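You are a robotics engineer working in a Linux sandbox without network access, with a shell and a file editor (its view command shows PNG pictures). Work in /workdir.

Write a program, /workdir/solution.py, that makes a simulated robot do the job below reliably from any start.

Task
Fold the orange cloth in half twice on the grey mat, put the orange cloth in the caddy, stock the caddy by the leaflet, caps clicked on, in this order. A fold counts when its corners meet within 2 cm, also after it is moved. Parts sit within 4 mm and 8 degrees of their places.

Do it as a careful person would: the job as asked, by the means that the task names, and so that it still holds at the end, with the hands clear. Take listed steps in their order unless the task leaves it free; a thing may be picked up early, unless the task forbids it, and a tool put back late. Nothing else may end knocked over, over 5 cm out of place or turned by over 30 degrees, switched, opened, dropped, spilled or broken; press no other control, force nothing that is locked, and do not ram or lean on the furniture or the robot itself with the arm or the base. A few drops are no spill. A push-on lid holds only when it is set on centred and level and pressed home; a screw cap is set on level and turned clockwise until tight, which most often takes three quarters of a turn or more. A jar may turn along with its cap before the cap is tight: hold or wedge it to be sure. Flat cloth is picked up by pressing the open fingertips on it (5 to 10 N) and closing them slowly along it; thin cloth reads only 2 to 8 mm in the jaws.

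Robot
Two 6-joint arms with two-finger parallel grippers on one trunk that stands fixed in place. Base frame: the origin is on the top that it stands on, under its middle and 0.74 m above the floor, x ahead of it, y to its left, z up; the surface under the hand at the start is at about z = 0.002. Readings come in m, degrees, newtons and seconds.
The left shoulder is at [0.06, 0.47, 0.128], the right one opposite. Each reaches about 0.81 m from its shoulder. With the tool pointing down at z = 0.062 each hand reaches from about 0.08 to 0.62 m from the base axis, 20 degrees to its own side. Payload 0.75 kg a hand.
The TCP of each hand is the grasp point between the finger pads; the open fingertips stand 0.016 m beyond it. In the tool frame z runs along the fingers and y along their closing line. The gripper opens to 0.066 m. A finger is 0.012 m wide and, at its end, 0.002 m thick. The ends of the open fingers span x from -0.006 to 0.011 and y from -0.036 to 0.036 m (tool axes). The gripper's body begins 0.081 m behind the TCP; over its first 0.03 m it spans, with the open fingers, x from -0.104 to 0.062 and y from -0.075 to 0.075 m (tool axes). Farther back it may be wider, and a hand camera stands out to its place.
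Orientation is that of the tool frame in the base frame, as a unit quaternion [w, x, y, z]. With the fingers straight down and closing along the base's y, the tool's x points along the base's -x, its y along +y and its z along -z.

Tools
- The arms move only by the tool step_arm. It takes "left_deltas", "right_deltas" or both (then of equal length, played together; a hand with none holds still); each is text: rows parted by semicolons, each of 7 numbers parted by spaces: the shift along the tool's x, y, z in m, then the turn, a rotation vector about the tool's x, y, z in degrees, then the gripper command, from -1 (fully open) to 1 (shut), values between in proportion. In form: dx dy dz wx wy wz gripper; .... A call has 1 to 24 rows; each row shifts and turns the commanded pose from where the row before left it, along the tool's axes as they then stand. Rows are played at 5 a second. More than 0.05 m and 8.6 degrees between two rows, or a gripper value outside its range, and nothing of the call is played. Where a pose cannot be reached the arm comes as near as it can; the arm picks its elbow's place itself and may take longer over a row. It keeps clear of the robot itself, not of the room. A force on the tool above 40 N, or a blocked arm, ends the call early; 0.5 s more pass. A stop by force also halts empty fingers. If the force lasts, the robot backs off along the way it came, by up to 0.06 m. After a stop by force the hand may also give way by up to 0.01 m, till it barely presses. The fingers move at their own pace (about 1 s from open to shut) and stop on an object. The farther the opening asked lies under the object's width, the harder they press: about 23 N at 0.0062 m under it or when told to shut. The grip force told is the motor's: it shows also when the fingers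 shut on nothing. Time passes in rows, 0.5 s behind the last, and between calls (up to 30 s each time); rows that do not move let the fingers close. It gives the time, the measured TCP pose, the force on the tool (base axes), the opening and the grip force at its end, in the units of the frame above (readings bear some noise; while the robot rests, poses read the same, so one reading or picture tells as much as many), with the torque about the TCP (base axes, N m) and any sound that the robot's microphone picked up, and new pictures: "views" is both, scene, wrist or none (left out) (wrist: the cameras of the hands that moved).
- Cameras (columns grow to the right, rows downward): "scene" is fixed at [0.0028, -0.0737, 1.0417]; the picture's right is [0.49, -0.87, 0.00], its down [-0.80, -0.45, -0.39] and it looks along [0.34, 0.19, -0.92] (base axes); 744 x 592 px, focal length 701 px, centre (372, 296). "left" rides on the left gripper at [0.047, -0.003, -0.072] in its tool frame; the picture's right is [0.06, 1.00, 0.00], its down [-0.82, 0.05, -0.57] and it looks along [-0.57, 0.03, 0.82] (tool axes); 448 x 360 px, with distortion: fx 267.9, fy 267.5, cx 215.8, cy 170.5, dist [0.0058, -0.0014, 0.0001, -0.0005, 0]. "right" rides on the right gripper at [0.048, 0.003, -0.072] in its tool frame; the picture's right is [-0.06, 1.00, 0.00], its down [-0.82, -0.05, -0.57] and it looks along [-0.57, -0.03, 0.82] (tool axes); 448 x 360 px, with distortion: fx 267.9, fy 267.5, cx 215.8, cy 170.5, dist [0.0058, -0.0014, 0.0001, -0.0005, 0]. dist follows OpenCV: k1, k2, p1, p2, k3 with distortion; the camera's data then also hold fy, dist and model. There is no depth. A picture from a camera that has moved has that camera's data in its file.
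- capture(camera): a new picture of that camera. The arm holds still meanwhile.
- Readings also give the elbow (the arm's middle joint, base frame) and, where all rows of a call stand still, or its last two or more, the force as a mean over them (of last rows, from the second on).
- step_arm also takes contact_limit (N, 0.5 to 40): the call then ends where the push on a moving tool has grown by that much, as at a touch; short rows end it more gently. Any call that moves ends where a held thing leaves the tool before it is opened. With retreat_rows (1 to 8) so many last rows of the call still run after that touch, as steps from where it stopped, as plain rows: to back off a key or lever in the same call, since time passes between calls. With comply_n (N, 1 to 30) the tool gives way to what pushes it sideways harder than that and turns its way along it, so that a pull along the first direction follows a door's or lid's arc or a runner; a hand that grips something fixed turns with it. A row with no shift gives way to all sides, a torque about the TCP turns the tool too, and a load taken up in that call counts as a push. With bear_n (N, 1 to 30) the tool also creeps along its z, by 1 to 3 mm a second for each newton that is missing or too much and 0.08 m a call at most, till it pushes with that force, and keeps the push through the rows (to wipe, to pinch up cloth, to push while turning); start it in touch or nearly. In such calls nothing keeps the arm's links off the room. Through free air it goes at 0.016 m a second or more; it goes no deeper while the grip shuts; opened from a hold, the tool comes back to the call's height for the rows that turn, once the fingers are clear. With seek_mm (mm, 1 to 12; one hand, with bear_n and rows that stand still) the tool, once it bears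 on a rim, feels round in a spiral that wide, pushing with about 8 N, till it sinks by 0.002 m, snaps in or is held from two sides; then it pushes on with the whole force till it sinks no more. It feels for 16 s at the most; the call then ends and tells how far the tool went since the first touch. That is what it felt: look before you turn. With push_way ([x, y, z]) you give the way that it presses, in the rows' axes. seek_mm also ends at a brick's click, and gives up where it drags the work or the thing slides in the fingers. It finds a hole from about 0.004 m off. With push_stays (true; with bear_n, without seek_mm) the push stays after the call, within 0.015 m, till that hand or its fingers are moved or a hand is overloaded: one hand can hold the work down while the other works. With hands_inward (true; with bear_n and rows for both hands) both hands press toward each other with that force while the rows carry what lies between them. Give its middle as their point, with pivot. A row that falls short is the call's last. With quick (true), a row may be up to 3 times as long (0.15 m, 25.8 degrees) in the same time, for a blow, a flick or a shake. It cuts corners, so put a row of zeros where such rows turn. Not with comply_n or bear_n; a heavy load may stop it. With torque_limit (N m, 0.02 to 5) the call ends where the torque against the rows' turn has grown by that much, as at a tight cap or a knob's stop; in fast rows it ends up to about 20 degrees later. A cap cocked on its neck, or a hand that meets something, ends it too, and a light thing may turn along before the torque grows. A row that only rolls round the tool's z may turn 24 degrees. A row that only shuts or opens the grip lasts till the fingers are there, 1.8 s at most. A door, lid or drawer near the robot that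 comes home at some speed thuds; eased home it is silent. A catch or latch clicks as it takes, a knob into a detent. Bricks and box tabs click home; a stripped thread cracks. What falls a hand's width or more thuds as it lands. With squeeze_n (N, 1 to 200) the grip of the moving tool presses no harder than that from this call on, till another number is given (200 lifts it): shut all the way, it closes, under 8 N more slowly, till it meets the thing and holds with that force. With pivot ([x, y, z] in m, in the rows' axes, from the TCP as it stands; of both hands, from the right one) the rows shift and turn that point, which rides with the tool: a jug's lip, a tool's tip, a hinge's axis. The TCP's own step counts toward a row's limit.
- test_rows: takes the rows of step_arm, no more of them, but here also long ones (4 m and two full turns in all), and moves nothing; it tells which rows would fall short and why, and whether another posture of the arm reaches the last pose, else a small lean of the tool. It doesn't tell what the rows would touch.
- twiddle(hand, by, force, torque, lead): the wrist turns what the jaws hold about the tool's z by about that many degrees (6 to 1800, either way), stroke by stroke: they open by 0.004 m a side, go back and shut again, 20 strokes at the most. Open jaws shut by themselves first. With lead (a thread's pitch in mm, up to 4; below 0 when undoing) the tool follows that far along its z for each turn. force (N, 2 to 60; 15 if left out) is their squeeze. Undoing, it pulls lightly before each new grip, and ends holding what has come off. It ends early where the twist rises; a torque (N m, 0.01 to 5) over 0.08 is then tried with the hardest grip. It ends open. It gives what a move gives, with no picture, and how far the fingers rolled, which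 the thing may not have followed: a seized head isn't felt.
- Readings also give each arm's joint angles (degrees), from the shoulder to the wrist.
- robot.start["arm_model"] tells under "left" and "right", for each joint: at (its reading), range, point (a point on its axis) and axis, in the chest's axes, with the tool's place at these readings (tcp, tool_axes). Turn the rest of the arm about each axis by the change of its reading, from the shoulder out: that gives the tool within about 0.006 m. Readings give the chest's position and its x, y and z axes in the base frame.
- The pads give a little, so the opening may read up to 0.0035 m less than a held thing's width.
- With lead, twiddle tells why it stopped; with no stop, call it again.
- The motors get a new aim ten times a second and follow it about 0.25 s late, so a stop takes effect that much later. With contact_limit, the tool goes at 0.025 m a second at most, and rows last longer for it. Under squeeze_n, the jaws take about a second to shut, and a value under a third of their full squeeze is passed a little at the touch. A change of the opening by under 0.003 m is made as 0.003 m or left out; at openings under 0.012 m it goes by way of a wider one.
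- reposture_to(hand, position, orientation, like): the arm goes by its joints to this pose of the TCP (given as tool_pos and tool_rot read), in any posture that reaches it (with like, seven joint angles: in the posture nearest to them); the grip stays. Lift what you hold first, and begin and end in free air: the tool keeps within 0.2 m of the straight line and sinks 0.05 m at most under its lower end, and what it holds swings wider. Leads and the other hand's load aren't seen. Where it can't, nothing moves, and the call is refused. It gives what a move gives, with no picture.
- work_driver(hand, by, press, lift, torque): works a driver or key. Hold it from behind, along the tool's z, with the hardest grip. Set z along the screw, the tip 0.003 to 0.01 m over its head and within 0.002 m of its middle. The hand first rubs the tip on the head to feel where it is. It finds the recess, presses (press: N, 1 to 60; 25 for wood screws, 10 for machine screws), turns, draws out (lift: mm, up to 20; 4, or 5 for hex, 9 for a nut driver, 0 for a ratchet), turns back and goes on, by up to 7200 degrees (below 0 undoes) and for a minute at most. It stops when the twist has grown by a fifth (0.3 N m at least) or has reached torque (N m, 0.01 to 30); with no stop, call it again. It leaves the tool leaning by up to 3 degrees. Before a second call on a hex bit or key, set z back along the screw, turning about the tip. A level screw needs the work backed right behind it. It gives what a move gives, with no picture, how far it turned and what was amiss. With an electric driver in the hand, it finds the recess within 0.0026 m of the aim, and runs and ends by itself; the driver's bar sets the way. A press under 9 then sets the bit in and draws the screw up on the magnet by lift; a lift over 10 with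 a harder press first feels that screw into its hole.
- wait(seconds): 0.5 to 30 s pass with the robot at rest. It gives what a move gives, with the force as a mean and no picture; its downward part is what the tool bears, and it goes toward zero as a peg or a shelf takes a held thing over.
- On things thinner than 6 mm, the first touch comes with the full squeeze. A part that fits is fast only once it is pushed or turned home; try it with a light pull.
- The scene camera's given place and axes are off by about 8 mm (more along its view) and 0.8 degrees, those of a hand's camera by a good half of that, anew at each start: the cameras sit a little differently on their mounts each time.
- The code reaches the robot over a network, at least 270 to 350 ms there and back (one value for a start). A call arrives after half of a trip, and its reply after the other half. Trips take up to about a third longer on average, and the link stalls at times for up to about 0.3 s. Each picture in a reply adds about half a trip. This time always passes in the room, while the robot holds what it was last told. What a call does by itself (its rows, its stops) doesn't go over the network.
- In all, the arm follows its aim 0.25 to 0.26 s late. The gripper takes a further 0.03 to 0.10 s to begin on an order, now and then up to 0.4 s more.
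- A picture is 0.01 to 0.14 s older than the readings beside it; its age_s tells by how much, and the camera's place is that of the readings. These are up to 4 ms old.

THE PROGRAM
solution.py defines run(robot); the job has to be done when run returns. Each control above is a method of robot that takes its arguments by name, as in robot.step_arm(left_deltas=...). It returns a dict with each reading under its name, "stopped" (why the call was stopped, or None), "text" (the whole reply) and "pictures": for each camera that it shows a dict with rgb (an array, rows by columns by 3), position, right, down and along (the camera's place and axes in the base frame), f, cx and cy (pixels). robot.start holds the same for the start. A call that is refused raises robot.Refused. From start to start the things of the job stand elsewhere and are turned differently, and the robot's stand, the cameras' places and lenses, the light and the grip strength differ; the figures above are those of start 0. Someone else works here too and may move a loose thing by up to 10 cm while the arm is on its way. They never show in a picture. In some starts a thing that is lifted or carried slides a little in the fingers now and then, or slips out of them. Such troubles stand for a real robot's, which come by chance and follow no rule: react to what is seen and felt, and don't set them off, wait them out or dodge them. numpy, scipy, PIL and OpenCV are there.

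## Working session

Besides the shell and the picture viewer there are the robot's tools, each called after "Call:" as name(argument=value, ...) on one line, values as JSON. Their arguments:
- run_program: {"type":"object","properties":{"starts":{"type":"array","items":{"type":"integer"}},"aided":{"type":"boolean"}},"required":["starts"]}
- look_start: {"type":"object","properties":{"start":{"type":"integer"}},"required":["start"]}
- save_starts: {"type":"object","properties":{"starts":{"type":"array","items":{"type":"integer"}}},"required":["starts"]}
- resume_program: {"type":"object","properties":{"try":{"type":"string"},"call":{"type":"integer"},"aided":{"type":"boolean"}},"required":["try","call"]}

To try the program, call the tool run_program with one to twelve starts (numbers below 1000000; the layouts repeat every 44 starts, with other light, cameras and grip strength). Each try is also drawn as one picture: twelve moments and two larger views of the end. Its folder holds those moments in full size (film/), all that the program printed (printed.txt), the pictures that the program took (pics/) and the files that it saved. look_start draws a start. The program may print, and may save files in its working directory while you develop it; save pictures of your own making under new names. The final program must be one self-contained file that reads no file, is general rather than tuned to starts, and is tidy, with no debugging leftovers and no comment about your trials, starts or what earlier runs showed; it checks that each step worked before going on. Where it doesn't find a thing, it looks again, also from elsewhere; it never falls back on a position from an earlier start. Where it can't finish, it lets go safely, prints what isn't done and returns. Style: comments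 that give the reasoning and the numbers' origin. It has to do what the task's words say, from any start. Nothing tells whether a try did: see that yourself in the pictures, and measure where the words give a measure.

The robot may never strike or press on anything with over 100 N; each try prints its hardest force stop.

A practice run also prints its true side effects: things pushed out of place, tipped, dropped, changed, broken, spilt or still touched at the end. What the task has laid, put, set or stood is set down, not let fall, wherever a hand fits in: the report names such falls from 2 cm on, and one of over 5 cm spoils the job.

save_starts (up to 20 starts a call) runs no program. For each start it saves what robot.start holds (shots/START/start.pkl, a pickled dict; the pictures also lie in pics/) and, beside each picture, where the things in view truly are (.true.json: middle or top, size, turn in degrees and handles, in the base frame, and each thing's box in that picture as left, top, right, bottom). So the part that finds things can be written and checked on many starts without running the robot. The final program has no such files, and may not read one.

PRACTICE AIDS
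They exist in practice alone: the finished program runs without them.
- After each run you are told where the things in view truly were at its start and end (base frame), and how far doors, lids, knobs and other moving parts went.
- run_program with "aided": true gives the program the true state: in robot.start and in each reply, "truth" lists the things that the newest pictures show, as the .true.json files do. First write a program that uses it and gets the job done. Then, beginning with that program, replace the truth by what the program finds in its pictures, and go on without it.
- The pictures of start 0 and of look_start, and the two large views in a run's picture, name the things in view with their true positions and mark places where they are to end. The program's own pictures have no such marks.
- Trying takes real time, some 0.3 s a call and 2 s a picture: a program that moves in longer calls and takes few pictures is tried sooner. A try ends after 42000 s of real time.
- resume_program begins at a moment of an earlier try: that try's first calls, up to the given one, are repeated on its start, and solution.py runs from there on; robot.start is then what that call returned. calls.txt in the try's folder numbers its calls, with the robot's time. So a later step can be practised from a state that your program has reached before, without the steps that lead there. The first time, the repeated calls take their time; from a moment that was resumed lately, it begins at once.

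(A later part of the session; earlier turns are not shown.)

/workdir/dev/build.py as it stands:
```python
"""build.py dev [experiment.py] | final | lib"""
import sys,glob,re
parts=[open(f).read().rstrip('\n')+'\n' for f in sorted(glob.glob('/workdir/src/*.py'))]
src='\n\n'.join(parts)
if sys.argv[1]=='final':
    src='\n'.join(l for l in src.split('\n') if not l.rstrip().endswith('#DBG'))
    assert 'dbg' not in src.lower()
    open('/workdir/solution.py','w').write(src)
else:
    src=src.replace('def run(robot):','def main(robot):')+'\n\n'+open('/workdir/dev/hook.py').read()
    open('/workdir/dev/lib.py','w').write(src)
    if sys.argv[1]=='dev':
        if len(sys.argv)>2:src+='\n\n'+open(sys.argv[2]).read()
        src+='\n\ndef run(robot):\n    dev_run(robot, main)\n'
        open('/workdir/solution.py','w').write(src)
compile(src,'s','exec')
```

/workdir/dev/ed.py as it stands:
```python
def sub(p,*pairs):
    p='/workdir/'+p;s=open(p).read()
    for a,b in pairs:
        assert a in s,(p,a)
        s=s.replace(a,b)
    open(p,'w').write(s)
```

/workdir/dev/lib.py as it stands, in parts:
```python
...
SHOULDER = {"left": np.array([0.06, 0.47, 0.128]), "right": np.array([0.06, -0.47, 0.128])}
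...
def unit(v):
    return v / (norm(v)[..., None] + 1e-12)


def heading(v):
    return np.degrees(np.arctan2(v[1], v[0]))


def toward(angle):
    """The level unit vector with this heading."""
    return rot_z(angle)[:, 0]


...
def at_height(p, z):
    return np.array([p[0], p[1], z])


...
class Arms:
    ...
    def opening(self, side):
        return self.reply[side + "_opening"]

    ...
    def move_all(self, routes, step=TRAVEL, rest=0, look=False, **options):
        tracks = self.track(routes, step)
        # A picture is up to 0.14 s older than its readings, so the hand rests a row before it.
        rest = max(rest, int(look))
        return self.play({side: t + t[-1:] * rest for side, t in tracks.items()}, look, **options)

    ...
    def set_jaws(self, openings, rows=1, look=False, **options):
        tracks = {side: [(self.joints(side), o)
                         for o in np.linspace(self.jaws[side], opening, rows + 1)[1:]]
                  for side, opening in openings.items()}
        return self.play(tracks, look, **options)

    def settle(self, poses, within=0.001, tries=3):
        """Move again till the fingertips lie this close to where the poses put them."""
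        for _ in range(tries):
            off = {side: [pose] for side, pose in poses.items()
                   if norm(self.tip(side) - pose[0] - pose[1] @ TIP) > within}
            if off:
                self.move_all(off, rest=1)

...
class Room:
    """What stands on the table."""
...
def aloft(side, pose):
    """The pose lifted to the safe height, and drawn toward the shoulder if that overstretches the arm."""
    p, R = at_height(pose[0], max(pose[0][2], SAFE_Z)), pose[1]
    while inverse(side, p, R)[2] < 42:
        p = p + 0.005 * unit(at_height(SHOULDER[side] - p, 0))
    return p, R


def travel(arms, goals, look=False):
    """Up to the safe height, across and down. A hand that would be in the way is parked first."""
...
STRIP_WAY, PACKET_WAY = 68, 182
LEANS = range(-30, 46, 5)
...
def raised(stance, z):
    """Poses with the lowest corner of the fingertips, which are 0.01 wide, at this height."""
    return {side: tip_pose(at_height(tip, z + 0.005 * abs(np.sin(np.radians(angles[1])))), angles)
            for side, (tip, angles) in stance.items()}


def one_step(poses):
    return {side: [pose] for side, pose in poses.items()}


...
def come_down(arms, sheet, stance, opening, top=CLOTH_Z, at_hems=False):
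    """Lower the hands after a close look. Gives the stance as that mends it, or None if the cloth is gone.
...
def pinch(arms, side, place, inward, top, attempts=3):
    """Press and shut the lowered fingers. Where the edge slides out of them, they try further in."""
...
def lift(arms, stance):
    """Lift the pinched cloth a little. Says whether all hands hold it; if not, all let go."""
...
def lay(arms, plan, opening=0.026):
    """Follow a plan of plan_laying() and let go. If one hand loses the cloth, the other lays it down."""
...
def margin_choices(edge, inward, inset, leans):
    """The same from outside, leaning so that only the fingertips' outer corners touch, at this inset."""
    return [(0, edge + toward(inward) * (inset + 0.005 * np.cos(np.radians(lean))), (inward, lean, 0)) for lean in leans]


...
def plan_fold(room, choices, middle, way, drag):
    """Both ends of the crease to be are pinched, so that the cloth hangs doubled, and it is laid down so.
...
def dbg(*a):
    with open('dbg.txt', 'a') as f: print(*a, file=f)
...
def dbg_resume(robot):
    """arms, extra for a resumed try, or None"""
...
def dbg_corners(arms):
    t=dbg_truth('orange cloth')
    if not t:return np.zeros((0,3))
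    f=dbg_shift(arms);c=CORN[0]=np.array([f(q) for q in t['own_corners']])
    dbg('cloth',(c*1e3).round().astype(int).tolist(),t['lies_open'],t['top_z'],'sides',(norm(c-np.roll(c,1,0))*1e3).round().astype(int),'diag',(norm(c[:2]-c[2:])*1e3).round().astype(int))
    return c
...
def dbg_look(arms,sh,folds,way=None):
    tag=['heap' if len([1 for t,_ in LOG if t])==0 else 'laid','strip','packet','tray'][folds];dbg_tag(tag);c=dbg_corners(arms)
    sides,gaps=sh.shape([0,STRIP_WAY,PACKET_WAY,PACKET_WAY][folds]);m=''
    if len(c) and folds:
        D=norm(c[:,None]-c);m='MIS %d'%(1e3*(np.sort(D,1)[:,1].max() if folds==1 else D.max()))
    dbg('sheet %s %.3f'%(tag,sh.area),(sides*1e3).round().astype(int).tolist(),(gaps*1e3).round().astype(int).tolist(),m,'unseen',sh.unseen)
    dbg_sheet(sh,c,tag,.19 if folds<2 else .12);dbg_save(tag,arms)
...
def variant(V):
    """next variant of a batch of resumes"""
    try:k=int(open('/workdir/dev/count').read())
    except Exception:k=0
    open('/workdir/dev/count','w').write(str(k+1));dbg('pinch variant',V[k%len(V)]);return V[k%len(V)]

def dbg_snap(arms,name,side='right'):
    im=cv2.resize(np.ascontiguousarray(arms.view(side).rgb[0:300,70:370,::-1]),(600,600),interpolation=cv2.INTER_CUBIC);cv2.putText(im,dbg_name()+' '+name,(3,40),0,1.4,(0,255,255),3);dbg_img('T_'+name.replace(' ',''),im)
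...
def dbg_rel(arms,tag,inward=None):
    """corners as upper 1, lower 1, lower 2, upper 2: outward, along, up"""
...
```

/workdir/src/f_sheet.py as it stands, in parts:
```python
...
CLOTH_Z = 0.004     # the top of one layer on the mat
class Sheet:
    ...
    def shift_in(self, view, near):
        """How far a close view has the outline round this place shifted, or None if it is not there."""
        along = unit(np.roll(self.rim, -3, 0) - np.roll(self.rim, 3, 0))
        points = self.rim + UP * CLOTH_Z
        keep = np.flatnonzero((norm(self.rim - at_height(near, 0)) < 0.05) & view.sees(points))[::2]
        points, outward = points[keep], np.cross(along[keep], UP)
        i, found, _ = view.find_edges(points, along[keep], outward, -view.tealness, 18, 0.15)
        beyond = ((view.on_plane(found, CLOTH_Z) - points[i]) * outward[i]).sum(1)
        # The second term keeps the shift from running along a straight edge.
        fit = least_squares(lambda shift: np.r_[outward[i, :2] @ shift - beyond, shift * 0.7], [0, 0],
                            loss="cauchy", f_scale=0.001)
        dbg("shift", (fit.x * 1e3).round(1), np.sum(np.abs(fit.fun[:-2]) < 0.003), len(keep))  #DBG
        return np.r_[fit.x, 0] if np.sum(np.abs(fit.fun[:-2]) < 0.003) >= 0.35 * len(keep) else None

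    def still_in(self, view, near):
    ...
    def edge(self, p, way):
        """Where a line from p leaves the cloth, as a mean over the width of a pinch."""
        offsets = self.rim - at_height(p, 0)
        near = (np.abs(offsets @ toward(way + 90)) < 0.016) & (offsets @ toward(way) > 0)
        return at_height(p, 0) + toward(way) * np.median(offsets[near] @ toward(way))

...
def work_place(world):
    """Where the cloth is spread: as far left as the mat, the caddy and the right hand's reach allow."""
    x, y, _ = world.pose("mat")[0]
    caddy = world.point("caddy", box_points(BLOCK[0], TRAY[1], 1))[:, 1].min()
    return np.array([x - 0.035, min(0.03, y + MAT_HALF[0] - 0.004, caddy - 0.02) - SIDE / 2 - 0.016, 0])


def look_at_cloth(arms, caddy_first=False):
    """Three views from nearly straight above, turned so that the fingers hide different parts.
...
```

```bash
cd /workdir; cat src/c_arm.py; cat src/d_room.py; cat dev/r.sh dev/c.sh
```

```text
# ---------------------------------------------------------------------------------------------
# Moving the arms
# ---------------------------------------------------------------------------------------------

ROWS_PER_CALL = 24
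ROW_TURN = 6.0      # of the 8.6 degrees that a row may turn; the rest is room for the trailing
TRAVEL = 0.03       # m a row (0.15 m/s) in free air
GIVE = 0.2          # degrees that a joint's reading lags for each N m, measured against the table
SAFE_Z = 0.19       # the fingertips then clear the tallest part, 0.118, with a cap in them


def trailing(side, joints, way):
    """How far each joint's command lies ahead of its reading; way (-1 to 1) is how it last turned.

    Measured in free air: the friction has a fixed part and one that grows with the load, and the
    shoulder also droops under the load.
    """
    load = gravity_torque(side, joints)
    friction = np.array([0.12, 0.15, 0.1, 0.12, 0.12, 0.12]) + np.array([0, 0.1, 0.07, 0, 0, 0]) * np.abs(load)
    return way * friction - np.array([0, 0.17, 0, 0, 0, 0]) * load


class Arms:
    """Both arms, addressed in true poses.

    Rows are steps from the last command, which is never told. It is taken to lie ahead of the
    joint readings by the trailing, so each move also makes up for what the one before fell short.
    """

    def __init__(self, robot, world):
        self.robot, self.world, self.reply = robot, world, robot.start
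        self.way = {side: np.zeros(6) for side in SHOULDER}
        self.snaps = 0      # heard so far
        self.lead = {}      # of a command that was left beyond something firm
        self.jaws = {side: self.opening(side) for side in SHOULDER}

    def joints(self, side):
        return inverse(side, *read_pose(self.reply, side))

    def pose(self, side):
        return self.world.tool_pose(side, self.joints(side))

    def tip(self, side):
        p, R = self.pose(side)
        return p + R @ TIP

    def opening(self, side):
        return self.reply[side + "_opening"]

    def told(self, side):
        """The joint readings that the last command would give in free air."""
        return self.joints(side) + self.lead.get(side, 0)

    def play(self, tracks, look=False, tied=False, **options):
        """Run equally long tracks of (joint readings, opening), one per hand, as rows.

        Says whether they ran to their end. What hands fall short that are tied to something is
        not made up for: that would wind the soft arms up, and they would spring when let go.
        """
        steps = [self.steps(side, track) for side, track in tracks.items()]
        rows = []
        for together in zip(*steps):    # a step that is too long for one row is split
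            parts = 1 + int(max(max(norm(shift) / 0.049, norm(turn) / 8.5) for shift, turn, _ in together))
            rows += [[" ".join(f"{v:.6f}" for v in (*shift @ rot(turn * k / parts) / parts, *turn / parts, grip))
                      for shift, turn, grip in together] for k in range(parts)]
        for first in range(0, len(rows), ROWS_PER_CALL):
            lines = zip(*rows[first:first + ROWS_PER_CALL])
            last = first + ROWS_PER_CALL >= len(rows)
            self.reply = self.robot.step_arm(**{side + "_deltas": "; ".join(own) for side, own in zip(tracks, lines)},
                                             views="wrist" if look and last else "none", **options)
            self.snaps += "snap" in self.reply["text"]
            dbg_move(self, {s: t[first:first + ROWS_PER_CALL] or t for s, t in tracks.items()}, options)  #DBG
            if self.reply["stopped"] or "out of reach" in self.reply["text"]:
                return False
        if tied:
            self.lead.update({side: track[-1][0] - self.joints(side) for side, track in tracks.items()})
        return True

    def steps(self, side, track):
        """(shift, turn, gripper command) from each command of the track to the next."""
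        before, steps = self.told(side), []
        self.lead.pop(side, None)
        p0, R0 = forward(side, before + trailing(side, before, self.way[side]))[:2]
        for joints, self.jaws[side] in track:
            # A joint that is asked for a tenth of a degree or more counts as turning that way.
            self.way[side] = np.clip(self.way[side] + 20 * (joints - before), -1, 1)
            p, R = forward(side, joints + trailing(side, joints, self.way[side]))[:2]
            steps.append((R0.T @ (p - p0), rotvec(R0.T @ R), np.clip(1 - 2 * self.jaws[side] / FULL_OPENING, -1, 1)))
            before, p0, R0 = joints, p, R
        return steps

    def track(self, routes, step):
        """Tracks along routes of poses; the hands pass their n-th poses at the same time."""
        tracks = {side: [] for side in routes}
        here = {side: self.world.tool_pose(side, self.told(side)) for side in routes}
        *_, last = legs = list(zip(*routes.values()))
        for leg in legs:
            count = 0 if leg is not last else 1
            for side, end in zip(routes, leg):
                swing, roll = swing_and_roll(side, here[side], end)
                count = max(count, norm(end[0] - here[side][0]) / step, np.hypot(norm(swing), roll) / ROW_TURN)
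            count = int(np.ceil(count - 1e-3))
            for side, end in zip(routes, leg):
                poses = between(side, here[side], end, np.linspace(0, 1, count + 1)[1:])
                tracks[side] += [(self.world.joints_for(side, pose), self.jaws[side]) for pose in poses]
                here[side] = end
        return tracks

    def move_all(self, routes, step=TRAVEL, rest=0, look=False, **options):
        tracks = self.track(routes, step)
        # A picture is up to 0.14 s older than its readings, so the hand rests a row before it.
        rest = max(rest, int(look))
        return self.play({side: t + t[-1:] * rest for side, t in tracks.items()}, look, **options)

    def move(self, side, *route, **options):
        return self.move_all({side: route}, **options)

    def set_jaws(self, openings, rows=1, look=False, **options):
        tracks = {side: [(self.joints(side), o)
                         for o in np.linspace(self.jaws[side], opening, rows + 1)[1:]]
                  for side, opening in openings.items()}
        return self.play(tracks, look, **options)

    def settle(self, poses, within=0.001, tries=3):
        """Move again till the fingertips lie this close to where the poses put them."""
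        for _ in range(tries):
            off = {side: [pose] for side, pose in poses.items()
                   if norm(self.tip(side) - pose[0] - pose[1] @ TIP) > within}
            if off:
                self.move_all(off, rest=1)

    def push(self, side, pose, force=0.0, rows=4):
        """Go to a pose that may be blocked, and press down on it with this force.

        Each joint is led by its own share of the load. A command that merely lies lower would
        tilt the soft arm and drag the work sideways.
        """
        start, end = self.told(side), self.world.joints_for(side, pose)
        end = end - GIVE * force * jacobian(side, end)[2]
        track = [(joints, self.jaws[side]) for joints in np.linspace(start, end, rows + 1)[1:]]
        self.play({side: track + track[-1:]}, tied=True)

    def view(self, side):
        """The hand's picture at the end of the last move, or a new one."""
        if side not in self.reply.get("pictures", {}):
            self.reply = {**self.reply, "pictures": self.robot.capture(camera=side)["pictures"]}
        return View(self.reply, side, self.world)

    def look(self, poses):
        self.move_all({side: [pose] for side, pose in poses.items()}, look=True)
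        return [self.view(side) for side in poses]


# ---------------------------------------------------------------------------------------------
# The first look round
# ---------------------------------------------------------------------------------------------

def survey_pose(x, y, yaw):
    return np.array([x, y, 0.27]), tool_rot(yaw, -12)


# Places over the table from which the cameras cover all that the hands can reach. The fingers hide
# the lower corners of a picture, so the views overlap and turn.
SURVEY = [{"left": survey_pose(*left), "right": survey_pose(*right)} for left, right in (
    ((0.33, 0.42, 0), (0.27, -0.16, 10)), ((0.30, 0.24, 0), (0.25, -0.30, 40)),
    ((0.33, 0.20, -50), (0.36, -0.34, 90)), ((0.27, 0.32, -110), (0.20, -0.22, -10)),
    ((0.30, 0.42, -150), (0.40, -0.26, 130)), ((0.42, 0.36, -120), (0.30, -0.22, 60)))]
ELSEWHERE = [survey_pose(*place) for place in (
    (0.26, 0.50, 20), (0.40, 0.46, -60), (0.38, 0.24, 60), (0.28, 0.16, 40), (0.22, 0.14, -60),
    (0.26, 0.10, -140), (0.16, 0.24, -150), (0.24, 0.30, 170))]
PARKED = {"left": (np.array([0.30, 0.36, 0.27]), tool_rot(-20)),
          "right": (np.array([0.28, -0.44, 0.27]), tool_rot(20))}


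def check_poses(side, target, turns, leans, height):
    """Reachable poses that look at the target from several sides."""
    outward = heading(target - SHOULDER[side])
    poses = [looking_at(target, outward + turn, lean, height) for turn, lean in zip(turns, leans)]
    return [pose for pose in poses if reachable(side, *pose) and pose[0][0] < 0.45]


def survey(arms):
    """Find the mat and the caddy, and calibrate both arms on them. Gives the views."""
    world = arms.world
    arms.set_jaws({side: FULL_OPENING for side in SHOULDER})
    views = [view for poses in SURVEY for view in arms.look(poses)]
    for side in SHOULDER:
        own = [view for view in views if view.side == side]
        world.mounts[side] = (np.mean([v.given_mount[0] for v in own], 0),
                              Rotation.from_matrix([v.given_mount[1] for v in own]).mean().as_matrix())
        world.learn_cast(own)
    world.adjust(views, ("fingers",), WIDE)

    mat = find_rectangle(views, View.grey, MAT_HALF, MAT_TOP)
    if mat is None:
        raise Trouble("the mat was not found")
    world.put("mat", *mat)
    if not find_caddy(world, [view for view in views if view.side == "left"], ("mat",)):
        raise Trouble("the caddy was not found")
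    world.adjust(views, ("mat", "caddy"), WIDE, keep=False)

    # Lower and leaning postures, like those of the work, pin the joints' zeros down.
    middle = world.pose("mat")[0]
    for offset, turns, leans in (((0.12, 0.1), (-25, 25), (25, 10)), ((-0.1, 0.1), (-70, 0, 70), (0, 20, 0)),
                                 ((0.1, -0.1), (-40, 40), (-15, 15))):
        for pose in check_poses("right", middle + [*offset, 0], turns, leans, 0.16):
            views += arms.look({"right": pose})
    arms.move("right", PARKED["right"])
    for target, turns, leans in ((world.point("caddy", SOCKETS.mean(0)), (-100, -35, 35, 100), (0, -15, 0, 0)),
                                 (middle + [-0.05, 0.13, 0], (-20, 15), (15, 30)),
                                 (middle + [0.08, 0.08, 0], (0,), (35,))):
        for pose in check_poses("left", target, turns, leans, 0.18):
            views += arms.look({"left": pose})
    arms.move("left", PARKED["left"])
    world.adjust(views, ("mat", "caddy"), WIDE)
    return views
# ---------------------------------------------------------------------------------------------
# Keeping clear of things
# ---------------------------------------------------------------------------------------------


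def box_points(low, high, spacing=0.014):
    ticks = [np.linspace(a, b, 2 + int((b - a) / spacing)) for a, b in zip(low, high)]
    grid = np.stack(np.meshgrid(*ticks), -1).reshape(-1, 3)
    return grid[((grid == low) | (grid == high)).any(1)]


def box_distance(points, low, high):
    beyond = np.maximum(low - points, points - high)
    return norm(np.maximum(beyond, 0)) + np.minimum(beyond.max(-1), 0)


def post_distance(points, foot, radius, height):
    """Distance from an upright cylinder."""
    out, up = norm(points[..., :2] - foot[:2]) - radius, points[..., 2] - foot[2] - height
    return np.hypot(np.maximum(out, 0), np.maximum(up, 0)) + np.minimum(np.maximum(out, up), 0)


# Pictures show the gripper's body as a cross within its stated box: the fingers' rail, a housing
# on a stalk, the camera opposite it, and the wrist behind them (tool frame).
HAND_BOXES = np.array([[[-0.035, -0.075, -0.125], [0.035, 0.075, -0.081]],
                       [[-0.106, -0.027, -0.145], [-0.035, 0.027, -0.081]],
                       [[0.035, -0.013, -0.1], [0.064, 0.013, -0.065]],
                       [[-0.038, -0.038, -0.24], [0.038, 0.038, -0.125]]])
BODY_POINTS = np.vstack([box_points(*box) for box in HAND_BOXES])
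FOREARM_RADIUS = 0.045


def finger_points(opening):
    """Points round both fingers, which widen from their ends as finger_lines() tells."""
    back = np.linspace(0, 0.09, 16)[:, None, None]
    across, out = np.linspace(0, 1, 5)[:, None], np.linspace(0, 1, 3)
    x = (0.0074 + 0.18 * back) * across + np.maximum(-0.0028 - 0.363 * back, -0.033) * (1 - across)
    y = opening / 2 + np.minimum(0.002 + 0.511 * back, 0.042) * out
    finger = np.stack(np.broadcast_arrays(x, y, TIP[2] - back), -1).reshape(-1, 3)
    return np.vstack([finger, finger * [1, -1, 1]])


def forearm_points(side, pose):
    elbow, wrist = forward(side, inverse(side, *pose))[2][2:4]
    return np.linspace(elbow, wrist, 9)


def hands_gap(poses):
    """The room between the two hands and their forearms."""
    gaps = []
    for side, other in itertools.permutations(poses):
        (p, R), (q, S) = poses[side], poses[other]
        for points, radius in ((p + BODY_POINTS[::2] @ R.T, 0), (forearm_points(side, (p, R)), FOREARM_RADIUS)):
            gaps += [box_distance((points - q) @ S, *box).min() - radius for box in HAND_BOXES]
    left, right = (forearm_points(side, poses[side]) for side in SHOULDER)
    return min(*gaps, norm(left[:, None] - right).min() - 2 * FOREARM_RADIUS)


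class Room:
    """What stands on the table."""

    def __init__(self, world):
        self.world = world
        self.feet, self.stocked = {}, {}    # of the parts: on the table, and in the caddy's frame

    def parts(self):
        return {**self.feet, **{name: self.world.point("caddy", own) for name, own in self.stocked.items()}}

    def on_table(self, p):
        """Whether a part can stand here: beside the caddy, short of the leaflet, within reach."""
        return (box_distance(self.world.own("caddy", p), BLOCK[0], TRAY[1]) > 0.003
                and -0.08 < p[0] < self.world.pose("mat")[0][0] + 0.21
                and 0.09 < norm((p - SHOULDER["left"])[:2]) < 0.68)

    def distance(self, points, skip=()):
        # The leaflet leans back by 36 degrees from about the mat's far edge, on the caddy's side.
        mat = self.world.pose("mat")[0]
        leaflet = np.maximum((mat[0] + 0.168 - points[:, 0]) * 0.81 + points[:, 2] * 0.59,
                             mat[1] + 0.21 - points[:, 1])
        found = [leaflet, mat[0] + 0.36 - points[:, 0], post_distance(points, np.zeros(3), 0.045, 1)]
        found += [post_distance(points, shoulder, 0.075, 0.06) for shoulder in SHOULDER.values()]
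        own = self.world.own("caddy", points)
        inside_tray = (TRAY_HALF - np.abs(own - TRAY_MIDDLE)[:, :2]).min(1)
        found += [box_distance(own, *BLOCK), np.maximum(box_distance(own, *TRAY), inside_tray)]
        for name, foot in self.parts().items():
            if name not in skip:
                found += [post_distance(points, foot, *post) for post in PARTS[name].posts]
        return np.min(found, 0)

    def clearance(self, pose, opening, skip=()):
        """The least room round the hand. The table counts only for what is not a finger."""
        p, R = pose
        body, fingers = p + BODY_POINTS @ R.T, p + finger_points(opening) @ R.T
        return min(body[:, 2].min(), self.distance(np.vstack([body, fingers]), skip).min())


def tip_pose(tip, angles):
    """The TCP pose that has the fingertips' end at this place; angles as tool_rot() takes them."""
    R = tool_rot(*angles)
    return tip - R @ TIP, R


def strain(side, pose):
    """A cost, in the measure of degrees of tilt, that grows as the elbow straightens."""
    return 3 * max(0, 62 - inverse(side, *pose)[2]) if reachable(side, *pose) else np.inf


def wrist_roll(side, place):
    return inverse(side, *tip_pose(*place))[5]


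def stances(room, side, choices, opening, rises=(0,), skip=(), most=30):
    """The usable ones among (cost, fingertip place, angles), best first, also when so much higher."""
    rated = [(cost + np.hypot(*angles[1:]) + max(strain(side, tip_pose(tip + UP * h, angles)) for h in rises),
              tip, angles) for cost, tip, angles in choices]
    usable = []
    for cost, tip, angles in sorted(rated, key=lambda choice: choice[0]):
        if cost == np.inf or len(usable) == most:
            break
        clear = min(room.clearance(tip_pose(tip + UP * h, angles), opening, skip) for h in rises)
        if clear > 0.008:
            usable.append((cost + 3000 * max(0, 0.022 - clear), tip, angles))
    return sorted(usable, key=lambda choice: choice[0])


def good_stances(room, choices, opening, rises=(0,)):
    """For one hand or two that leave each other room: {side: (fingertip place, angles)}, best first.

    There is one for each way round that the wrists can be rolled.
    """
    each = [[(cost, place, wrist_roll(side, place) > 0)
             for cost, *place in stances(room, side, options, opening, rises, most=60)]
            for side, options in choices.items()]
    given = set()
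    for together in sorted(itertools.product(*each), key=lambda pair: sum(choice[0] for choice in pair)):
        _, places, rolls = zip(*together)
        poses = {side: tip_pose(*place) for side, place in zip(choices, places)}
        if rolls not in given and (len(poses) == 1 or hands_gap(poses) > 0.02):
            given.add(rolls)
            yield dict(zip(choices, places))


def best_stance(room, choices, opening, rises=(0,)):
    return next(good_stances(room, choices, opening, rises), None)


def aloft(side, pose):
    """The pose lifted to the safe height, and drawn toward the shoulder if that overstretches the arm."""
    p, R = at_height(pose[0], max(pose[0][2], SAFE_Z)), pose[1]
    while inverse(side, p, R)[2] < 42:
        p = p + 0.005 * unit(at_height(SHOULDER[side] - p, 0))
    return p, R


def travel(arms, goals, look=False):
    """Up to the safe height, across and down. A hand that would be in the way is parked first."""
    def routes(ends):
        return {side: [aloft(side, arms.pose(side)), aloft(side, end), end] for side, end in ends.items()}

    def roomy(ends):
        ways = {side: [arms.pose(side)] * 9 for side in SHOULDER}
        ways.update({side: between(side, *route[:2], np.linspace(0.2, 1, 8)) + route[2:]
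                     for side, route in routes(ends).items()})
        return all(hands_gap(dict(zip(ways, poses))) > 0.015 for poses in zip(*ways.values()))

    if not roomy(goals):
        arms.move_all(routes(PARKED))
    return arms.move_all(routes(goals), look=look)
for r in "$@"; do for d in /workdir/runs/$r*; do echo "== ${d##*/}"; grep -h '^rel\|^hems\|^sheet\|^pinch\|^theta\|^left\|^slid\|Error\|## [A-Z]' $d/dbg.txt | sed 's/, / /g; s/unseen.*//; s/^rel //' | awk '/^(hems|slid \[ |slid \[-|slid \[[0-9]|pinch|theta|left)/{printf "%s | ", $0; next}{print}' | sed 's/  */ /g' | cut -c1-200; done; done
# c.sh run : one line per start
for d in /workdir/runs/$1*; do echo -n "${d##*_start}: "; grep -h '^sheet\|^## \(pair\|toss\|MISS\|GONE\|STOP\|GAP\)\|Trouble:\|Error' $d/dbg.txt | sed 's/^## //; s/^sheet \(.\)[a-z]* \([0-9.]*\) .*\] \(MIS \([0-9]*\)\)\? unseen.*/\1\2(\4)/; s/()//; s/\([a-z]\)0\./\1./; s/pair /P/' | cut -c1-60 | tr '\n' ' '; echo; done
```

```bash
cd /workdir; cat src/h_stock.py
```

```text
# ---------------------------------------------------------------------------------------------
# Stocking the caddy
# ---------------------------------------------------------------------------------------------

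HAND = "left"       # the parts and the caddy stand on its side
# The leaflet's steps after the cloth: (part, socket, what it goes on, its foot's height on that).
LEAFLET = (("bottle", 0, None, 0), ("blue cap", 0, "bottle", 0.072), ("blower", 1, None, 0),
           ("tube", 2, None, 0), ("black cap", 2, "tube", 0.068),
           ("pot", 3, None, 0), ("lid", 3, "pot", 0.036))
PADS = np.array([0.0, 0.0, 0.009])    # where the pads meet a part, in the tool frame


class Slipped(Exception):
    """What the hand held has left it."""


def left_view(arms, room, load=None):
    """The hand's picture, with a note of where parts cover it."""
    view = arms.view(HAND)
    view.covered = covers(view, room, room.feet)
    if load:
        view.covered |= load.part.cover(view, load.pose(view.tool))
    view.covered = grow(view.covered, 3)
    return view


def left_views(arms, room, poses, load=None):
    views = []
    for pose in poses:
        travel(arms, {HAND: pose}, look=True)
        views.append(left_view(arms, room, load))
    return views


def note_parts(room, views, names):
    """Find these parts anew, the striking ones first."""
    for name in names:
        room.feet.pop(name, None)
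    for name in (name for name in PARTS if name in names):
        foot = find_part(room, name, views)
        if foot is not None:
            room.feet[name] = foot


def look_round(arms, room):
    """Find the caddy and all loose parts again; for what stays missing, look from other sides."""
    loose = [name for name in PARTS if name not in room.stocked]
    arms.jaws[HAND] = FULL_OPENING
    views = seek_caddy(arms, room)
    note_parts(room, views, loose)
    missing = [name for name in loose if name not in room.feet]
    if missing:
        note_parts(room, views + left_views(arms, room, ELSEWHERE), missing)
    dbg("found", {n: (f[:2] * 1e3).round().astype(int).tolist() for n, f in room.feet.items()})  #DBG


def seek_caddy(arms, room, load=None):
    views = []
    for poses in ([pair[HAND] for pair in SURVEY], ELSEWHERE):
        views += left_views(arms, room, poses, load)
        if caddy_in_place(room.world, views) or find_caddy(room.world, views, ("mat",)):
            return views
    raise Trouble("the caddy was not found")


def best_yaw(room, tip, opening, skip):
    """The turn of the upright hand that leaves it most room, as far as that matters."""
    outward = heading(tip - SHOULDER[HAND])

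    def cost(turn):
        poses = [tip_pose(at_height(tip, z), (outward + turn, 0, 0)) for z in (tip[2], SAFE_Z)]
        return (abs(turn) / 20 + 3000 * max(0, 0.02 - room.clearance(poses[0], opening, skip))
                + max(strain(HAND, pose) for pose in poses))
    return outward + min(range(-150, 151, 10), key=cost)


class Load:
    """A part in the fingers. own is its pose in the tool frame, with x toward the camera."""

    def __init__(self, arms, name, foot):
        self.arms, self.name, self.part, self.origin = arms, name, PARTS[name], foot
        p, R = arms.pose(HAND)
        self.own = R.T @ (foot - p) * [1, 0, 1], np.diag([1.0, -1.0, -1.0])
        self.grasped = self.own[0][0]

    def held(self):
        # The pads give by up to 0.0035 and the rubber bulb by some more.
        return self.arms.opening(HAND) > 2 * self.part.radius - 0.009

    def check(self):
        if not self.held():
            raise Slipped

    def pose(self, tool):
        return tool[0] + tool[1] @ self.own[0], tool[1] @ self.own[1]

    def height_over(self, place):
        return self.pose(self.arms.pose(HAND))[0][2] - place[2]

    def mend(self, tool, foot):
        """Take up where the foot was seen. The grasp explains 2 mm; for more it has swung on the pads."""
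        own = (foot - tool[0]) @ tool[1]
        swing = own[0] - np.clip(own[0], self.grasped - 0.002, self.grasped + 0.002)
        self.own = own, rot_y(np.degrees(swing / (own - PADS)[2])) @ np.diag([1.0, -1.0, -1.0])

    def tool_for(self, foot, yaw):
        """The tool pose that has the part upright with its foot here."""
        R = tool_rot(yaw)
        R = rot(np.degrees(np.cross(R @ self.own[1][:, 2], UP))) @ R
        return foot - R @ self.own[0], R


def descend(arms, pose, heights):
    """Down to the pose by stages. Each mends the last one's miss without turning a joint back."""
    return all(arms.move(HAND, (pose[0] + UP * h, pose[1]), step=0.012, rest=1) for h in heights)


def confirm(room, name, view):
    """The foot of a part as this view has it, if it stands about where it is expected, or None."""
    part, free, expected = PARTS[name], [unhidden(view, room, name)], room.parts()[name]
    pose = part.fit([view], upright(expected), STANDING, free)
    dbg("see", name, ((pose[0] - expected) * 1e3).round(1), np.round(part.likeness([view], pose, free)[0], 2)); dbg_part(view, [(name, pose)], "over " + name)  #DBG
    return at_height(pose[0], expected[2]) if part.likeness([view], pose, free)[0] > 0.4 else None


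def pick_up(arms, room, name):
    """Take hold of a standing part from above. Gives its Load, or None if it has to be sought."""
    part = PARTS[name]
    opening = min(2 * part.radius + 0.018, FULL_OPENING)

    def over(height, back=0.0):
        return tip_pose(room.feet[name] - toward(yaw) * back + UP * height, (yaw, 0, 0))

    # Things get moved, so it and the tall parts round it are looked at before the hand goes down.
    yaw = best_yaw(room, room.feet[name] + UP * part.grip, opening, (name,))
    arms.jaws[HAND] = FULL_OPENING
    view, = left_views(arms, room, [over(0.18, 0.04)])
    for other in ("blower", "tube", "pot", "bottle"):
        found = find_part(room, other, [view]) if other in room.feet else None
        if found is not None and norm(found - room.feet[other]) > 0.015:
            return None
    found = confirm(room, name, view)
    if found is None:
        return None
    room.feet[name], arms.jaws[HAND] = found, opening
    if not arms.move(HAND, over(0.15), over(part.height + 0.012), look=True):
        return None
    found = confirm(room, name, arms.view(HAND))
    if found is None:
        return None
    room.feet[name] = found
    if not descend(arms, over(part.grip), (0.008, 0)):
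        return None
    arms.set_jaws({HAND: 0}, look=True, squeeze_n=part.squeeze)
    load = Load(arms, name, found)
    dbg("grip", name, arms.opening(HAND), arms.reply["left_grasp_force"], (load.own[0] * 1e3).round(1)); dbg_held(arms, load)  #DBG
    if not load.held():
        arms.set_jaws({HAND: opening})
        return None
    del room.feet[name]
    return load


def arc_middle(view, centre, radius, image):
    """The middle of a level circle, from the falling edge along its side toward the camera, or None."""
    outward = np.array([toward(heading(view.at - centre) + a) for a in range(-64, 65, 8)])
    for span in (7, 4, 3):
        points = centre + radius * outward
        i, found, _ = view.find_edges(points, np.cross(UP, outward), outward, image, span, 0.25)
        if len(i) < 11:
            return None
        beyond = norm(view.on_plane(found, centre[2]) - centre) - radius
        fit = least_squares(lambda shift: outward[i, :2] @ shift - beyond, [0, 0], loss="cauchy", f_scale=3e-4)
        centre = centre + [*fit.x, 0]
    return centre


def take_aim(arms, room, load, own, rim, skip):
    """Bring a part over its place. Gives that place as the arm has to aim at it and the hand's yaw."""
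    world, part = room.world, load.part
    for _ in range(3):
        yaw = best_yaw(room, world.point("caddy", own) + UP * (part.grip + 0.008), 2 * part.radius + 0.01, skip)
        p, R = load.tool_for(world.point("caddy", own), yaw)
        view, = left_views(arms, room, [(at_height(p, SAFE_Z), R)], load)
        load.check()
        if caddy_in_place(world, [view]):
            break
        seek_caddy(arms, room, load)
    else:
        raise Trouble("the caddy does not stay in its place")
    p, R = load.tool_for(world.point("caddy", own), yaw)
    arms.move(HAND, (at_height(p, SAFE_Z), R), (p + UP * (rim + 0.018), R), look=True)
    load.check()
    view = left_view(arms, room, load)
    caddy_in_place(world, [view], CLOSE)
    return view.for_arm(world.point("caddy", own)), yaw


def feel_about(arms, load, aim, yaw, count, pitch):
    """Tool poses for so many tries round the aim, each with the part lifted clear over it first.

    The play of a fit is finer than the arm's aim. The tries follow a sunflower's spiral.
    """
    for k in range(count):
        p, R = load.tool_for(aim + pitch * np.sqrt(k) * toward(137.5 * k), yaw)
        height = load.height_over(aim)
        if k:
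            arms.push(HAND, shifted(arms, HAND, UP * 0.005), rows=2)
        arms.move(HAND, (p + UP * (height + (0.003 if k else -0.002)), R), rest=1)
        load.check()
        yield p, R


def sink(arms, load, aim, pose, heights):
    """Lower a part by stages for as long as it follows, so that it meets a rim with a few N only."""
    for height in heights:
        way = load.height_over(aim) - height
        if way > 0.002:
            arms.push(HAND, (pose[0] + UP * height, pose[1]), rows=2 + int(way / 0.006))
            dbg_at(arms, load, aim)  #DBG
        if load.height_over(aim) > height + 0.0025:
            return False
    return True


def set_in(arms, room, load, socket, aim, yaw, pitch):
    """One try at lowering a part into its socket, which leaves it half a mm of play all round."""
    # Held a little away from the camera, the foot leaves a dark gap to the socket's rim that shows where both are.
    for back in (0.002, 0.005):
        p, R = load.tool_for(aim + toward(yaw) * back, yaw)
        arms.move(HAND, (p + UP * (SOCKET_DEPTH + 0.012), R), (p + UP * (SOCKET_DEPTH + 0.006), R), step=0.006, look=True)
        load.check()
        view = arms.view(HAND)
        mouth, foot = room.world.point("caddy", SOCKETS[socket]), load.pose(view.tool)[0]
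        level = np.exp(view.light)
        level /= np.median(level[view.teal()])
        seen = arc_middle(view, mouth, SOCKET_RADII[socket], -level), arc_middle(view, foot, load.part.profile[0, 1], level)
        dbg("gap", [None if a is None else ((a - b) @ R * 1e3)[:2].round(1).tolist() for a, b in zip(seen, (mouth, foot))]); dbg_held(arms, load, SOCKETS[socket])  #DBG
        if all(middle is not None for middle in seen):
            aim = view.for_arm(seen[0] - UP * SOCKET_DEPTH)
            load.mend(view.tool, seen[1])
            break
    for p, R in feel_about(arms, load, aim, yaw, 5, pitch):
        if sink(arms, load, aim, (p, R), SOCKET_DEPTH - np.array([0.003, 0.007])):
            arms.push(HAND, (p, R), 3)
            dbg_at(arms, load, aim, 3)  #DBG
            # A part that has slid down between the fingers meets the floor that much sooner.
            if load.height_over(aim) < 0.008:
                return True
    return False


def press_on(arms, load, aim, yaw, rim, pitch):
    """One try at pressing a cap home, which is heard as a snap."""
    descend(arms, load.tool_for(aim, yaw), (rim + 0.009, rim + 0.003))
    snaps = arms.snaps
    for k, (p, R) in enumerate(feel_about(arms, load, aim, yaw, 10, pitch)):
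        # Half a mm off, a cap stops on the neck's bead, 4 to 9 mm high; much force there would twist it.
        # One that has slid in the fingers only seems to stop there, so a fair push is tried now and then.
        if sink(arms, load, aim, (p, R), (max(rim - 0.005, 0.004), 0.004, 0)) or k % 3 == 2:
            for force in (8, 13, 18, 23, 28, 33):
                short = load.height_over(aim)
                if arms.snaps > snaps or (short > 0.003 and force > 18):
                    break
                arms.push(HAND, (p + UP * short, R), force, 2)
                dbg_at(arms, load, aim, force)  #DBG
        if arms.snaps > snaps:
            return True
    return False


def put_in(arms, room, load, socket, under, seat):
    """Set a part in its socket or press a cap on. Says whether it got home."""
    part = load.part
    own = SOCKETS[socket] + UP * (seat - SOCKET_DEPTH)
    rim = PARTS[under].height - seat if under else SOCKET_DEPTH
    for pitch in (0.0007, 0.001):
        aim, yaw = take_aim(arms, room, load, own, rim, (under,))
        if under:
            home = press_on(arms, load, aim, yaw, rim, pitch)
        else:
            home = set_in(arms, room, load, socket, aim, yaw, pitch)
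        arms.push(HAND, arms.pose(HAND), rows=2)
        if home:
            arms.set_jaws({HAND: 2 * part.radius + 0.01}, rows=2)
            room.stocked[load.name] = own
        arms.move(HAND, shifted(arms, HAND, UP * (part.height - part.grip + 0.02)), step=0.012)
        if home:
            return True
    return False


def put_back(arms, room, load):
    """Stand a part where it came from. A new grasp mends whatever it did in the fingers."""
    part = load.part
    opening = min(2 * part.radius + 0.018, FULL_OPENING)
    p, R = load.tool_for(load.origin, best_yaw(room, load.origin + UP * part.grip, opening, ()))
    travel(arms, {HAND: (p + UP * 0.015, R)})
    sink(arms, load, load.origin, (p, R), (0.008, 0.003, -0.002))
    arms.set_jaws({HAND: opening}, rows=4)
    room.feet[load.name] = load.origin
    arms.move(HAND, shifted(arms, HAND, UP * (part.height - part.grip + 0.02)), step=0.012)


def stock(arms, room):
    for name, *place in LEAFLET:
        dbg_tag(name); dbg_save("pre" + name.replace(" ", ""), arms, feet=room.feet, stocked=room.stocked)  #DBG
        for attempt in range(5):
            if attempt or name not in room.feet:
                look_round(arms, room)
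            load = name in room.feet and pick_up(arms, room, name)
            try:
                if load and put_in(arms, room, load, *place):
                    break
                if load:
                    put_back(arms, room, load)
            except Slipped:
                pass
            dbg_lost(arms, name, load)  #DBG
        else:
            raise Trouble(f"the {name} is not in its place")
        dbg_result(arms, room, name)  #DBG
```

```bash
cd /workdir; cat > /tmp/e1.py <<'E'
import sys; sys.path.insert(0,'dev')
from ed import sub
sub('src/f_sheet.py',
('"""How far a close view has the outline round this place shifted, or None if it is not there."""','"""How a close view has the straight edge at this place shifted, or None if it is not there."""'),
('''        # The second term keeps the shift from running along a straight edge.
        fit = least_squares(lambda shift: np.r_[outward[i, :2] @ shift - beyond, shift * 0.7], [0, 0],
                            loss="cauchy", f_scale=0.001)
        dbg("shift", (fit.x * 1e3).round(1), np.sum(np.abs(fit.fun[:-2]) < 0.003), len(keep))  #DBG
        return np.r_[fit.x, 0] if np.sum(np.abs(fit.fun[:-2]) < 0.003) >= 0.35 * len(keep) else None
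''','''        if len(i) == 0 or np.sum(np.abs(beyond - np.median(beyond)) < 0.003) < 0.35 * len(keep):
            return None
        dbg("shift %.1f" % (np.median(beyond) * 1e3), np.sum(np.abs(beyond - np.median(beyond)) < 0.003), len(keep))  #DBG
        return unit(outward.sum(0)) * np.median(beyond)
'''))
E
python /tmp/e1.py
cat > dev/x33.py <<'E'
def second(arms,room,sheet):
    frame=sheet.frame(STRIP_WAY);o,c=(frame[1]+frame[2])/2,(frame[0]+frame[3])/2;inward=heading(c-o);b=toward(inward)
    hem,crease=(at_height(sheet.edge(p-toward(way)*.05,way),CLOTH_Z) for p,way in((o,inward+180),(c,inward)));dbg_rel(arms,'start',inward)
    draw=b*DRAW;side=toward(inward-90)*OFFV
    ch={'left':margin_choices(crease+draw+side,inward+180,INL,range(LL,50,5)),'right':[(0,hem+draw+side+b*INR,(inward+f,l,0)) for f in(0,180) for l in LEANS]}
    plan=plan_fold(room,ch,work_place(room.world)+[-.1,.06,0],PACKET_WAY,.07)
    L,Rr=({s:plan[0][s]} for s in SHOULDER);L0={'left':(L['left'][0]-draw,L['left'][1])}
    arms.jaws['right']=OPR
    travel(arms,{'right':aloft('right',raised({'right':(Rr['right'][0]-b*.1,Rr['right'][1])},.1)['right'])})
    L0=come_down(arms,sheet,L0,OPL,.005,True)
    pinch(arms,'left',L0['left'],inward+180,.005,3);dbg_rel(arms,'Lshut')
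    arms.move_all(one_step(raised(L0,.012)),tied=True)
    arms.move_all(one_step(raised(L,LZ)),step=.006,rest=1,tied=True)
    dbg_rel(arms,'drawn')
    arms.move_all(one_step(raised(Rr,.07)),look=True);dbg_snap(arms,'hover')
    arms.move_all(one_step(raised(Rr,RZ)),step=.01,rest=1);arms.settle(raised(Rr,RZ),.0015);dbg_snap(arms,'down')
    arms.set_jaws({'right':0},squeeze_n=20);dbg('pinch',arms.opening('left'),arms.opening('right'));dbg_snap(arms,'shut');dbg_rel(arms,'shut')
    if lift(arms,plan[0]):lay(arms,plan)
    dbg_rel(arms,'laid',PACKET_WAY-90)
def main(robot):
    globals().update(variant(VARS))
    arms,e=dbg_resume(robot);room=Room(arms.world)
    sh=look_at_cloth(arms);dbg_corners(arms);second(arms,room,sh)
    sh=look_at_cloth(arms);dbg_look(arms,sh,2)
INL=.001;OPL=.04;LL=20;DRAW=.04;LZ=.025;INR=.016;OPR=.06;RZ=.011;OFFV=0
VARS=[dict(),dict(DRAW=.03,LZ=.03),dict(INL=.003,OPL=.032,OPR=.05)]
E
rm -f dev/count; python dev/build.py dev dev/x33.py
```

```text
(no output)
```

Call:
resume_program(try="066_start3", call=87, aided=true)

```text
start 3: the program ran to its end; ended at 360 s after 36 calls; force stops 0; side effects: none; picture: runs/080_start3/film.png
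truly, at the start (base frame, m): orange cloth middle [0.403, -0.126, 0.019], its own corners [[0.294, -0.099, 0.003], [0.356, -0.157, 0.003], [0.468, -0.224, 0.005], [0.468, -0.012, 0.004]], 37% lying open; grey mat top [0.375, -0.145, 0.002], turned -90.0 degrees; caddy top [0.446, 0.2, 0.004], turned -90.0 degrees; white spray bottle middle [0.4, 0.433, 0.048], turned 146.0 degrees; red air blower middle [0.142, 0.165, 0.059], turned -32.0 degrees; yellow swab tube middle [0.227, 0.153, 0.039], turned -153.0 degrees; green putty pot middle [0.025, 0.302, 0.022], turned -145.0 degrees; blue bottle cap middle [0.314, 0.337, 0.015], turned 52.0 degrees; black tube cap middle [0.206, 0.402, 0.009], turned -45.0 degrees; green pot lid middle [0.246, 0.295, 0.008], turned -62.0 degrees; teal cleaning caddy middle [0.415, 0.2, 0.017], turned -90.0 degrees; leaflet middle [0.644, 0.285, 0.133], turned -90.0 degrees
truly, at the end (base frame, m): orange cloth middle [0.288, -0.075, 0.007], its own corners [[0.314, -0.152, 0.003], [0.338, -0.153, 0.003], [0.359, -0.154, 0.003], [0.336, -0.141, 0.004]], 28% lying open; grey mat top [0.375, -0.145, 0.002], turned -90.0 degrees; caddy top [0.446, 0.2, 0.004], turned -90.0 degrees; white spray bottle middle [0.4, 0.433, 0.048], turned 146.0 degrees; red air blower middle [0.142, 0.165, 0.059], turned -32.0 degrees; yellow swab tube middle [0.227, 0.153, 0.039], turned -153.0 degrees; green putty pot middle [0.025, 0.302, 0.022], turned -145.0 degrees; blue bottle cap middle [0.314, 0.337, 0.015], turned 52.0 degrees; black tube cap middle [0.206, 0.402, 0.009], turned -45.0 degrees; green pot lid middle [0.246, 0.295, 0.008], turned -62.0 degrees; teal cleaning caddy middle [0.415, 0.2, 0.017], turned -90.0 degrees; leaflet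 middle [0.644, 0.285, 0.133], turned -90.0 degrees; red data lead middle [0.233, -0.453, 0.002]; blue data lead middle [0.427, -0.453, 0.002]
```

Call:
resume_program(try="066_start3", call=87, aided=true)

```text
start 3: the program ran to its end; ended at 359 s after 35 calls; force stops 0; side effects: none; picture: runs/081_start3/film.png
truly, at the start (base frame, m): orange cloth middle [0.403, -0.126, 0.019], its own corners [[0.294, -0.099, 0.003], [0.356, -0.157, 0.003], [0.468, -0.224, 0.005], [0.468, -0.012, 0.004]], 37% lying open; grey mat top [0.375, -0.145, 0.002], turned -90.0 degrees; caddy top [0.446, 0.2, 0.004], turned -90.0 degrees; white spray bottle middle [0.4, 0.433, 0.048], turned 146.0 degrees; red air blower middle [0.142, 0.165, 0.059], turned -32.0 degrees; yellow swab tube middle [0.227, 0.153, 0.039], turned -153.0 degrees; green putty pot middle [0.025, 0.302, 0.022], turned -145.0 degrees; blue bottle cap middle [0.314, 0.337, 0.015], turned 52.0 degrees; black tube cap middle [0.206, 0.402, 0.009], turned -45.0 degrees; green pot lid middle [0.246, 0.295, 0.008], turned -62.0 degrees; teal cleaning caddy middle [0.415, 0.2, 0.017], turned -90.0 degrees; leaflet middle [0.644, 0.285, 0.133], turned -90.0 degrees
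truly, at the end (base frame, m): orange cloth middle [0.29, -0.073, 0.011], its own corners [[0.349, -0.13, 0.003], [0.326, -0.155, 0.003], [0.343, -0.155, 0.003], [0.336, -0.146, 0.005]], 25% lying open; grey mat top [0.375, -0.145, 0.002], turned -90.0 degrees; caddy top [0.446, 0.2, 0.004], turned -90.0 degrees; white spray bottle middle [0.4, 0.433, 0.048], turned 146.0 degrees; red air blower middle [0.142, 0.165, 0.059], turned -32.0 degrees; yellow swab tube middle [0.227, 0.153, 0.039], turned -153.0 degrees; green putty pot middle [0.025, 0.302, 0.022], turned -145.0 degrees; blue bottle cap middle [0.314, 0.337, 0.015], turned 52.0 degrees; black tube cap middle [0.206, 0.402, 0.009], turned -45.0 degrees; green pot lid middle [0.246, 0.295, 0.008], turned -62.0 degrees; teal cleaning caddy middle [0.415, 0.2, 0.017], turned -90.0 degrees; leaflet middle [0.644, 0.285, 0.133], turned -90.0 degrees; yellow data lead middle [0.33, -0.453, 0.002]; red data lead middle [0.233, -0.453, 0.002]; blue data lead middle [0.427, -0.453, 0.002]
```

Call:
resume_program(try="066_start3", call=87, aided=true)

```text
start 3: the program ran to its end; ended at 360 s after 37 calls; force stops 0; side effects: none; picture: runs/082_start3/film.png
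truly, at the start (base frame, m): orange cloth middle [0.403, -0.126, 0.019], its own corners [[0.294, -0.099, 0.003], [0.356, -0.157, 0.003], [0.468, -0.224, 0.005], [0.468, -0.012, 0.004]], 37% lying open; grey mat top [0.375, -0.145, 0.002], turned -90.0 degrees; caddy top [0.446, 0.2, 0.004], turned -90.0 degrees; white spray bottle middle [0.4, 0.433, 0.048], turned 146.0 degrees; red air blower middle [0.142, 0.165, 0.059], turned -32.0 degrees; yellow swab tube middle [0.227, 0.153, 0.039], turned -153.0 degrees; green putty pot middle [0.025, 0.302, 0.022], turned -145.0 degrees; blue bottle cap middle [0.314, 0.337, 0.015], turned 52.0 degrees; black tube cap middle [0.206, 0.402, 0.009], turned -45.0 degrees; green pot lid middle [0.246, 0.295, 0.008], turned -62.0 degrees; teal cleaning caddy middle [0.415, 0.2, 0.017], turned -90.0 degrees; leaflet middle [0.644, 0.285, 0.133], turned -90.0 degrees
truly, at the end (base frame, m): orange cloth middle [0.284, -0.069, 0.007], its own corners [[0.317, -0.155, 0.003], [0.343, -0.134, 0.006], [0.359, -0.132, 0.004], [0.333, -0.146, 0.006]], 29% lying open; grey mat top [0.375, -0.145, 0.002], turned -90.0 degrees; caddy top [0.446, 0.2, 0.004], turned -90.0 degrees; white spray bottle middle [0.4, 0.433, 0.048], turned 146.0 degrees; red air blower middle [0.142, 0.165, 0.059], turned -32.0 degrees; yellow swab tube middle [0.227, 0.153, 0.039], turned -153.0 degrees; green putty pot middle [0.025, 0.302, 0.022], turned -145.0 degrees; blue bottle cap middle [0.314, 0.337, 0.015], turned 52.0 degrees; black tube cap middle [0.206, 0.402, 0.009], turned -45.0 degrees; green pot lid middle [0.246, 0.295, 0.008], turned -62.0 degrees; teal cleaning caddy middle [0.415, 0.2, 0.017], turned -90.0 degrees; leaflet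 middle [0.644, 0.285, 0.133], turned -90.0 degrees; yellow data lead middle [0.33, -0.453, 0.002]; red data lead middle [0.233, -0.453, 0.002]; blue data lead middle [0.427, -0.453, 0.002]
```

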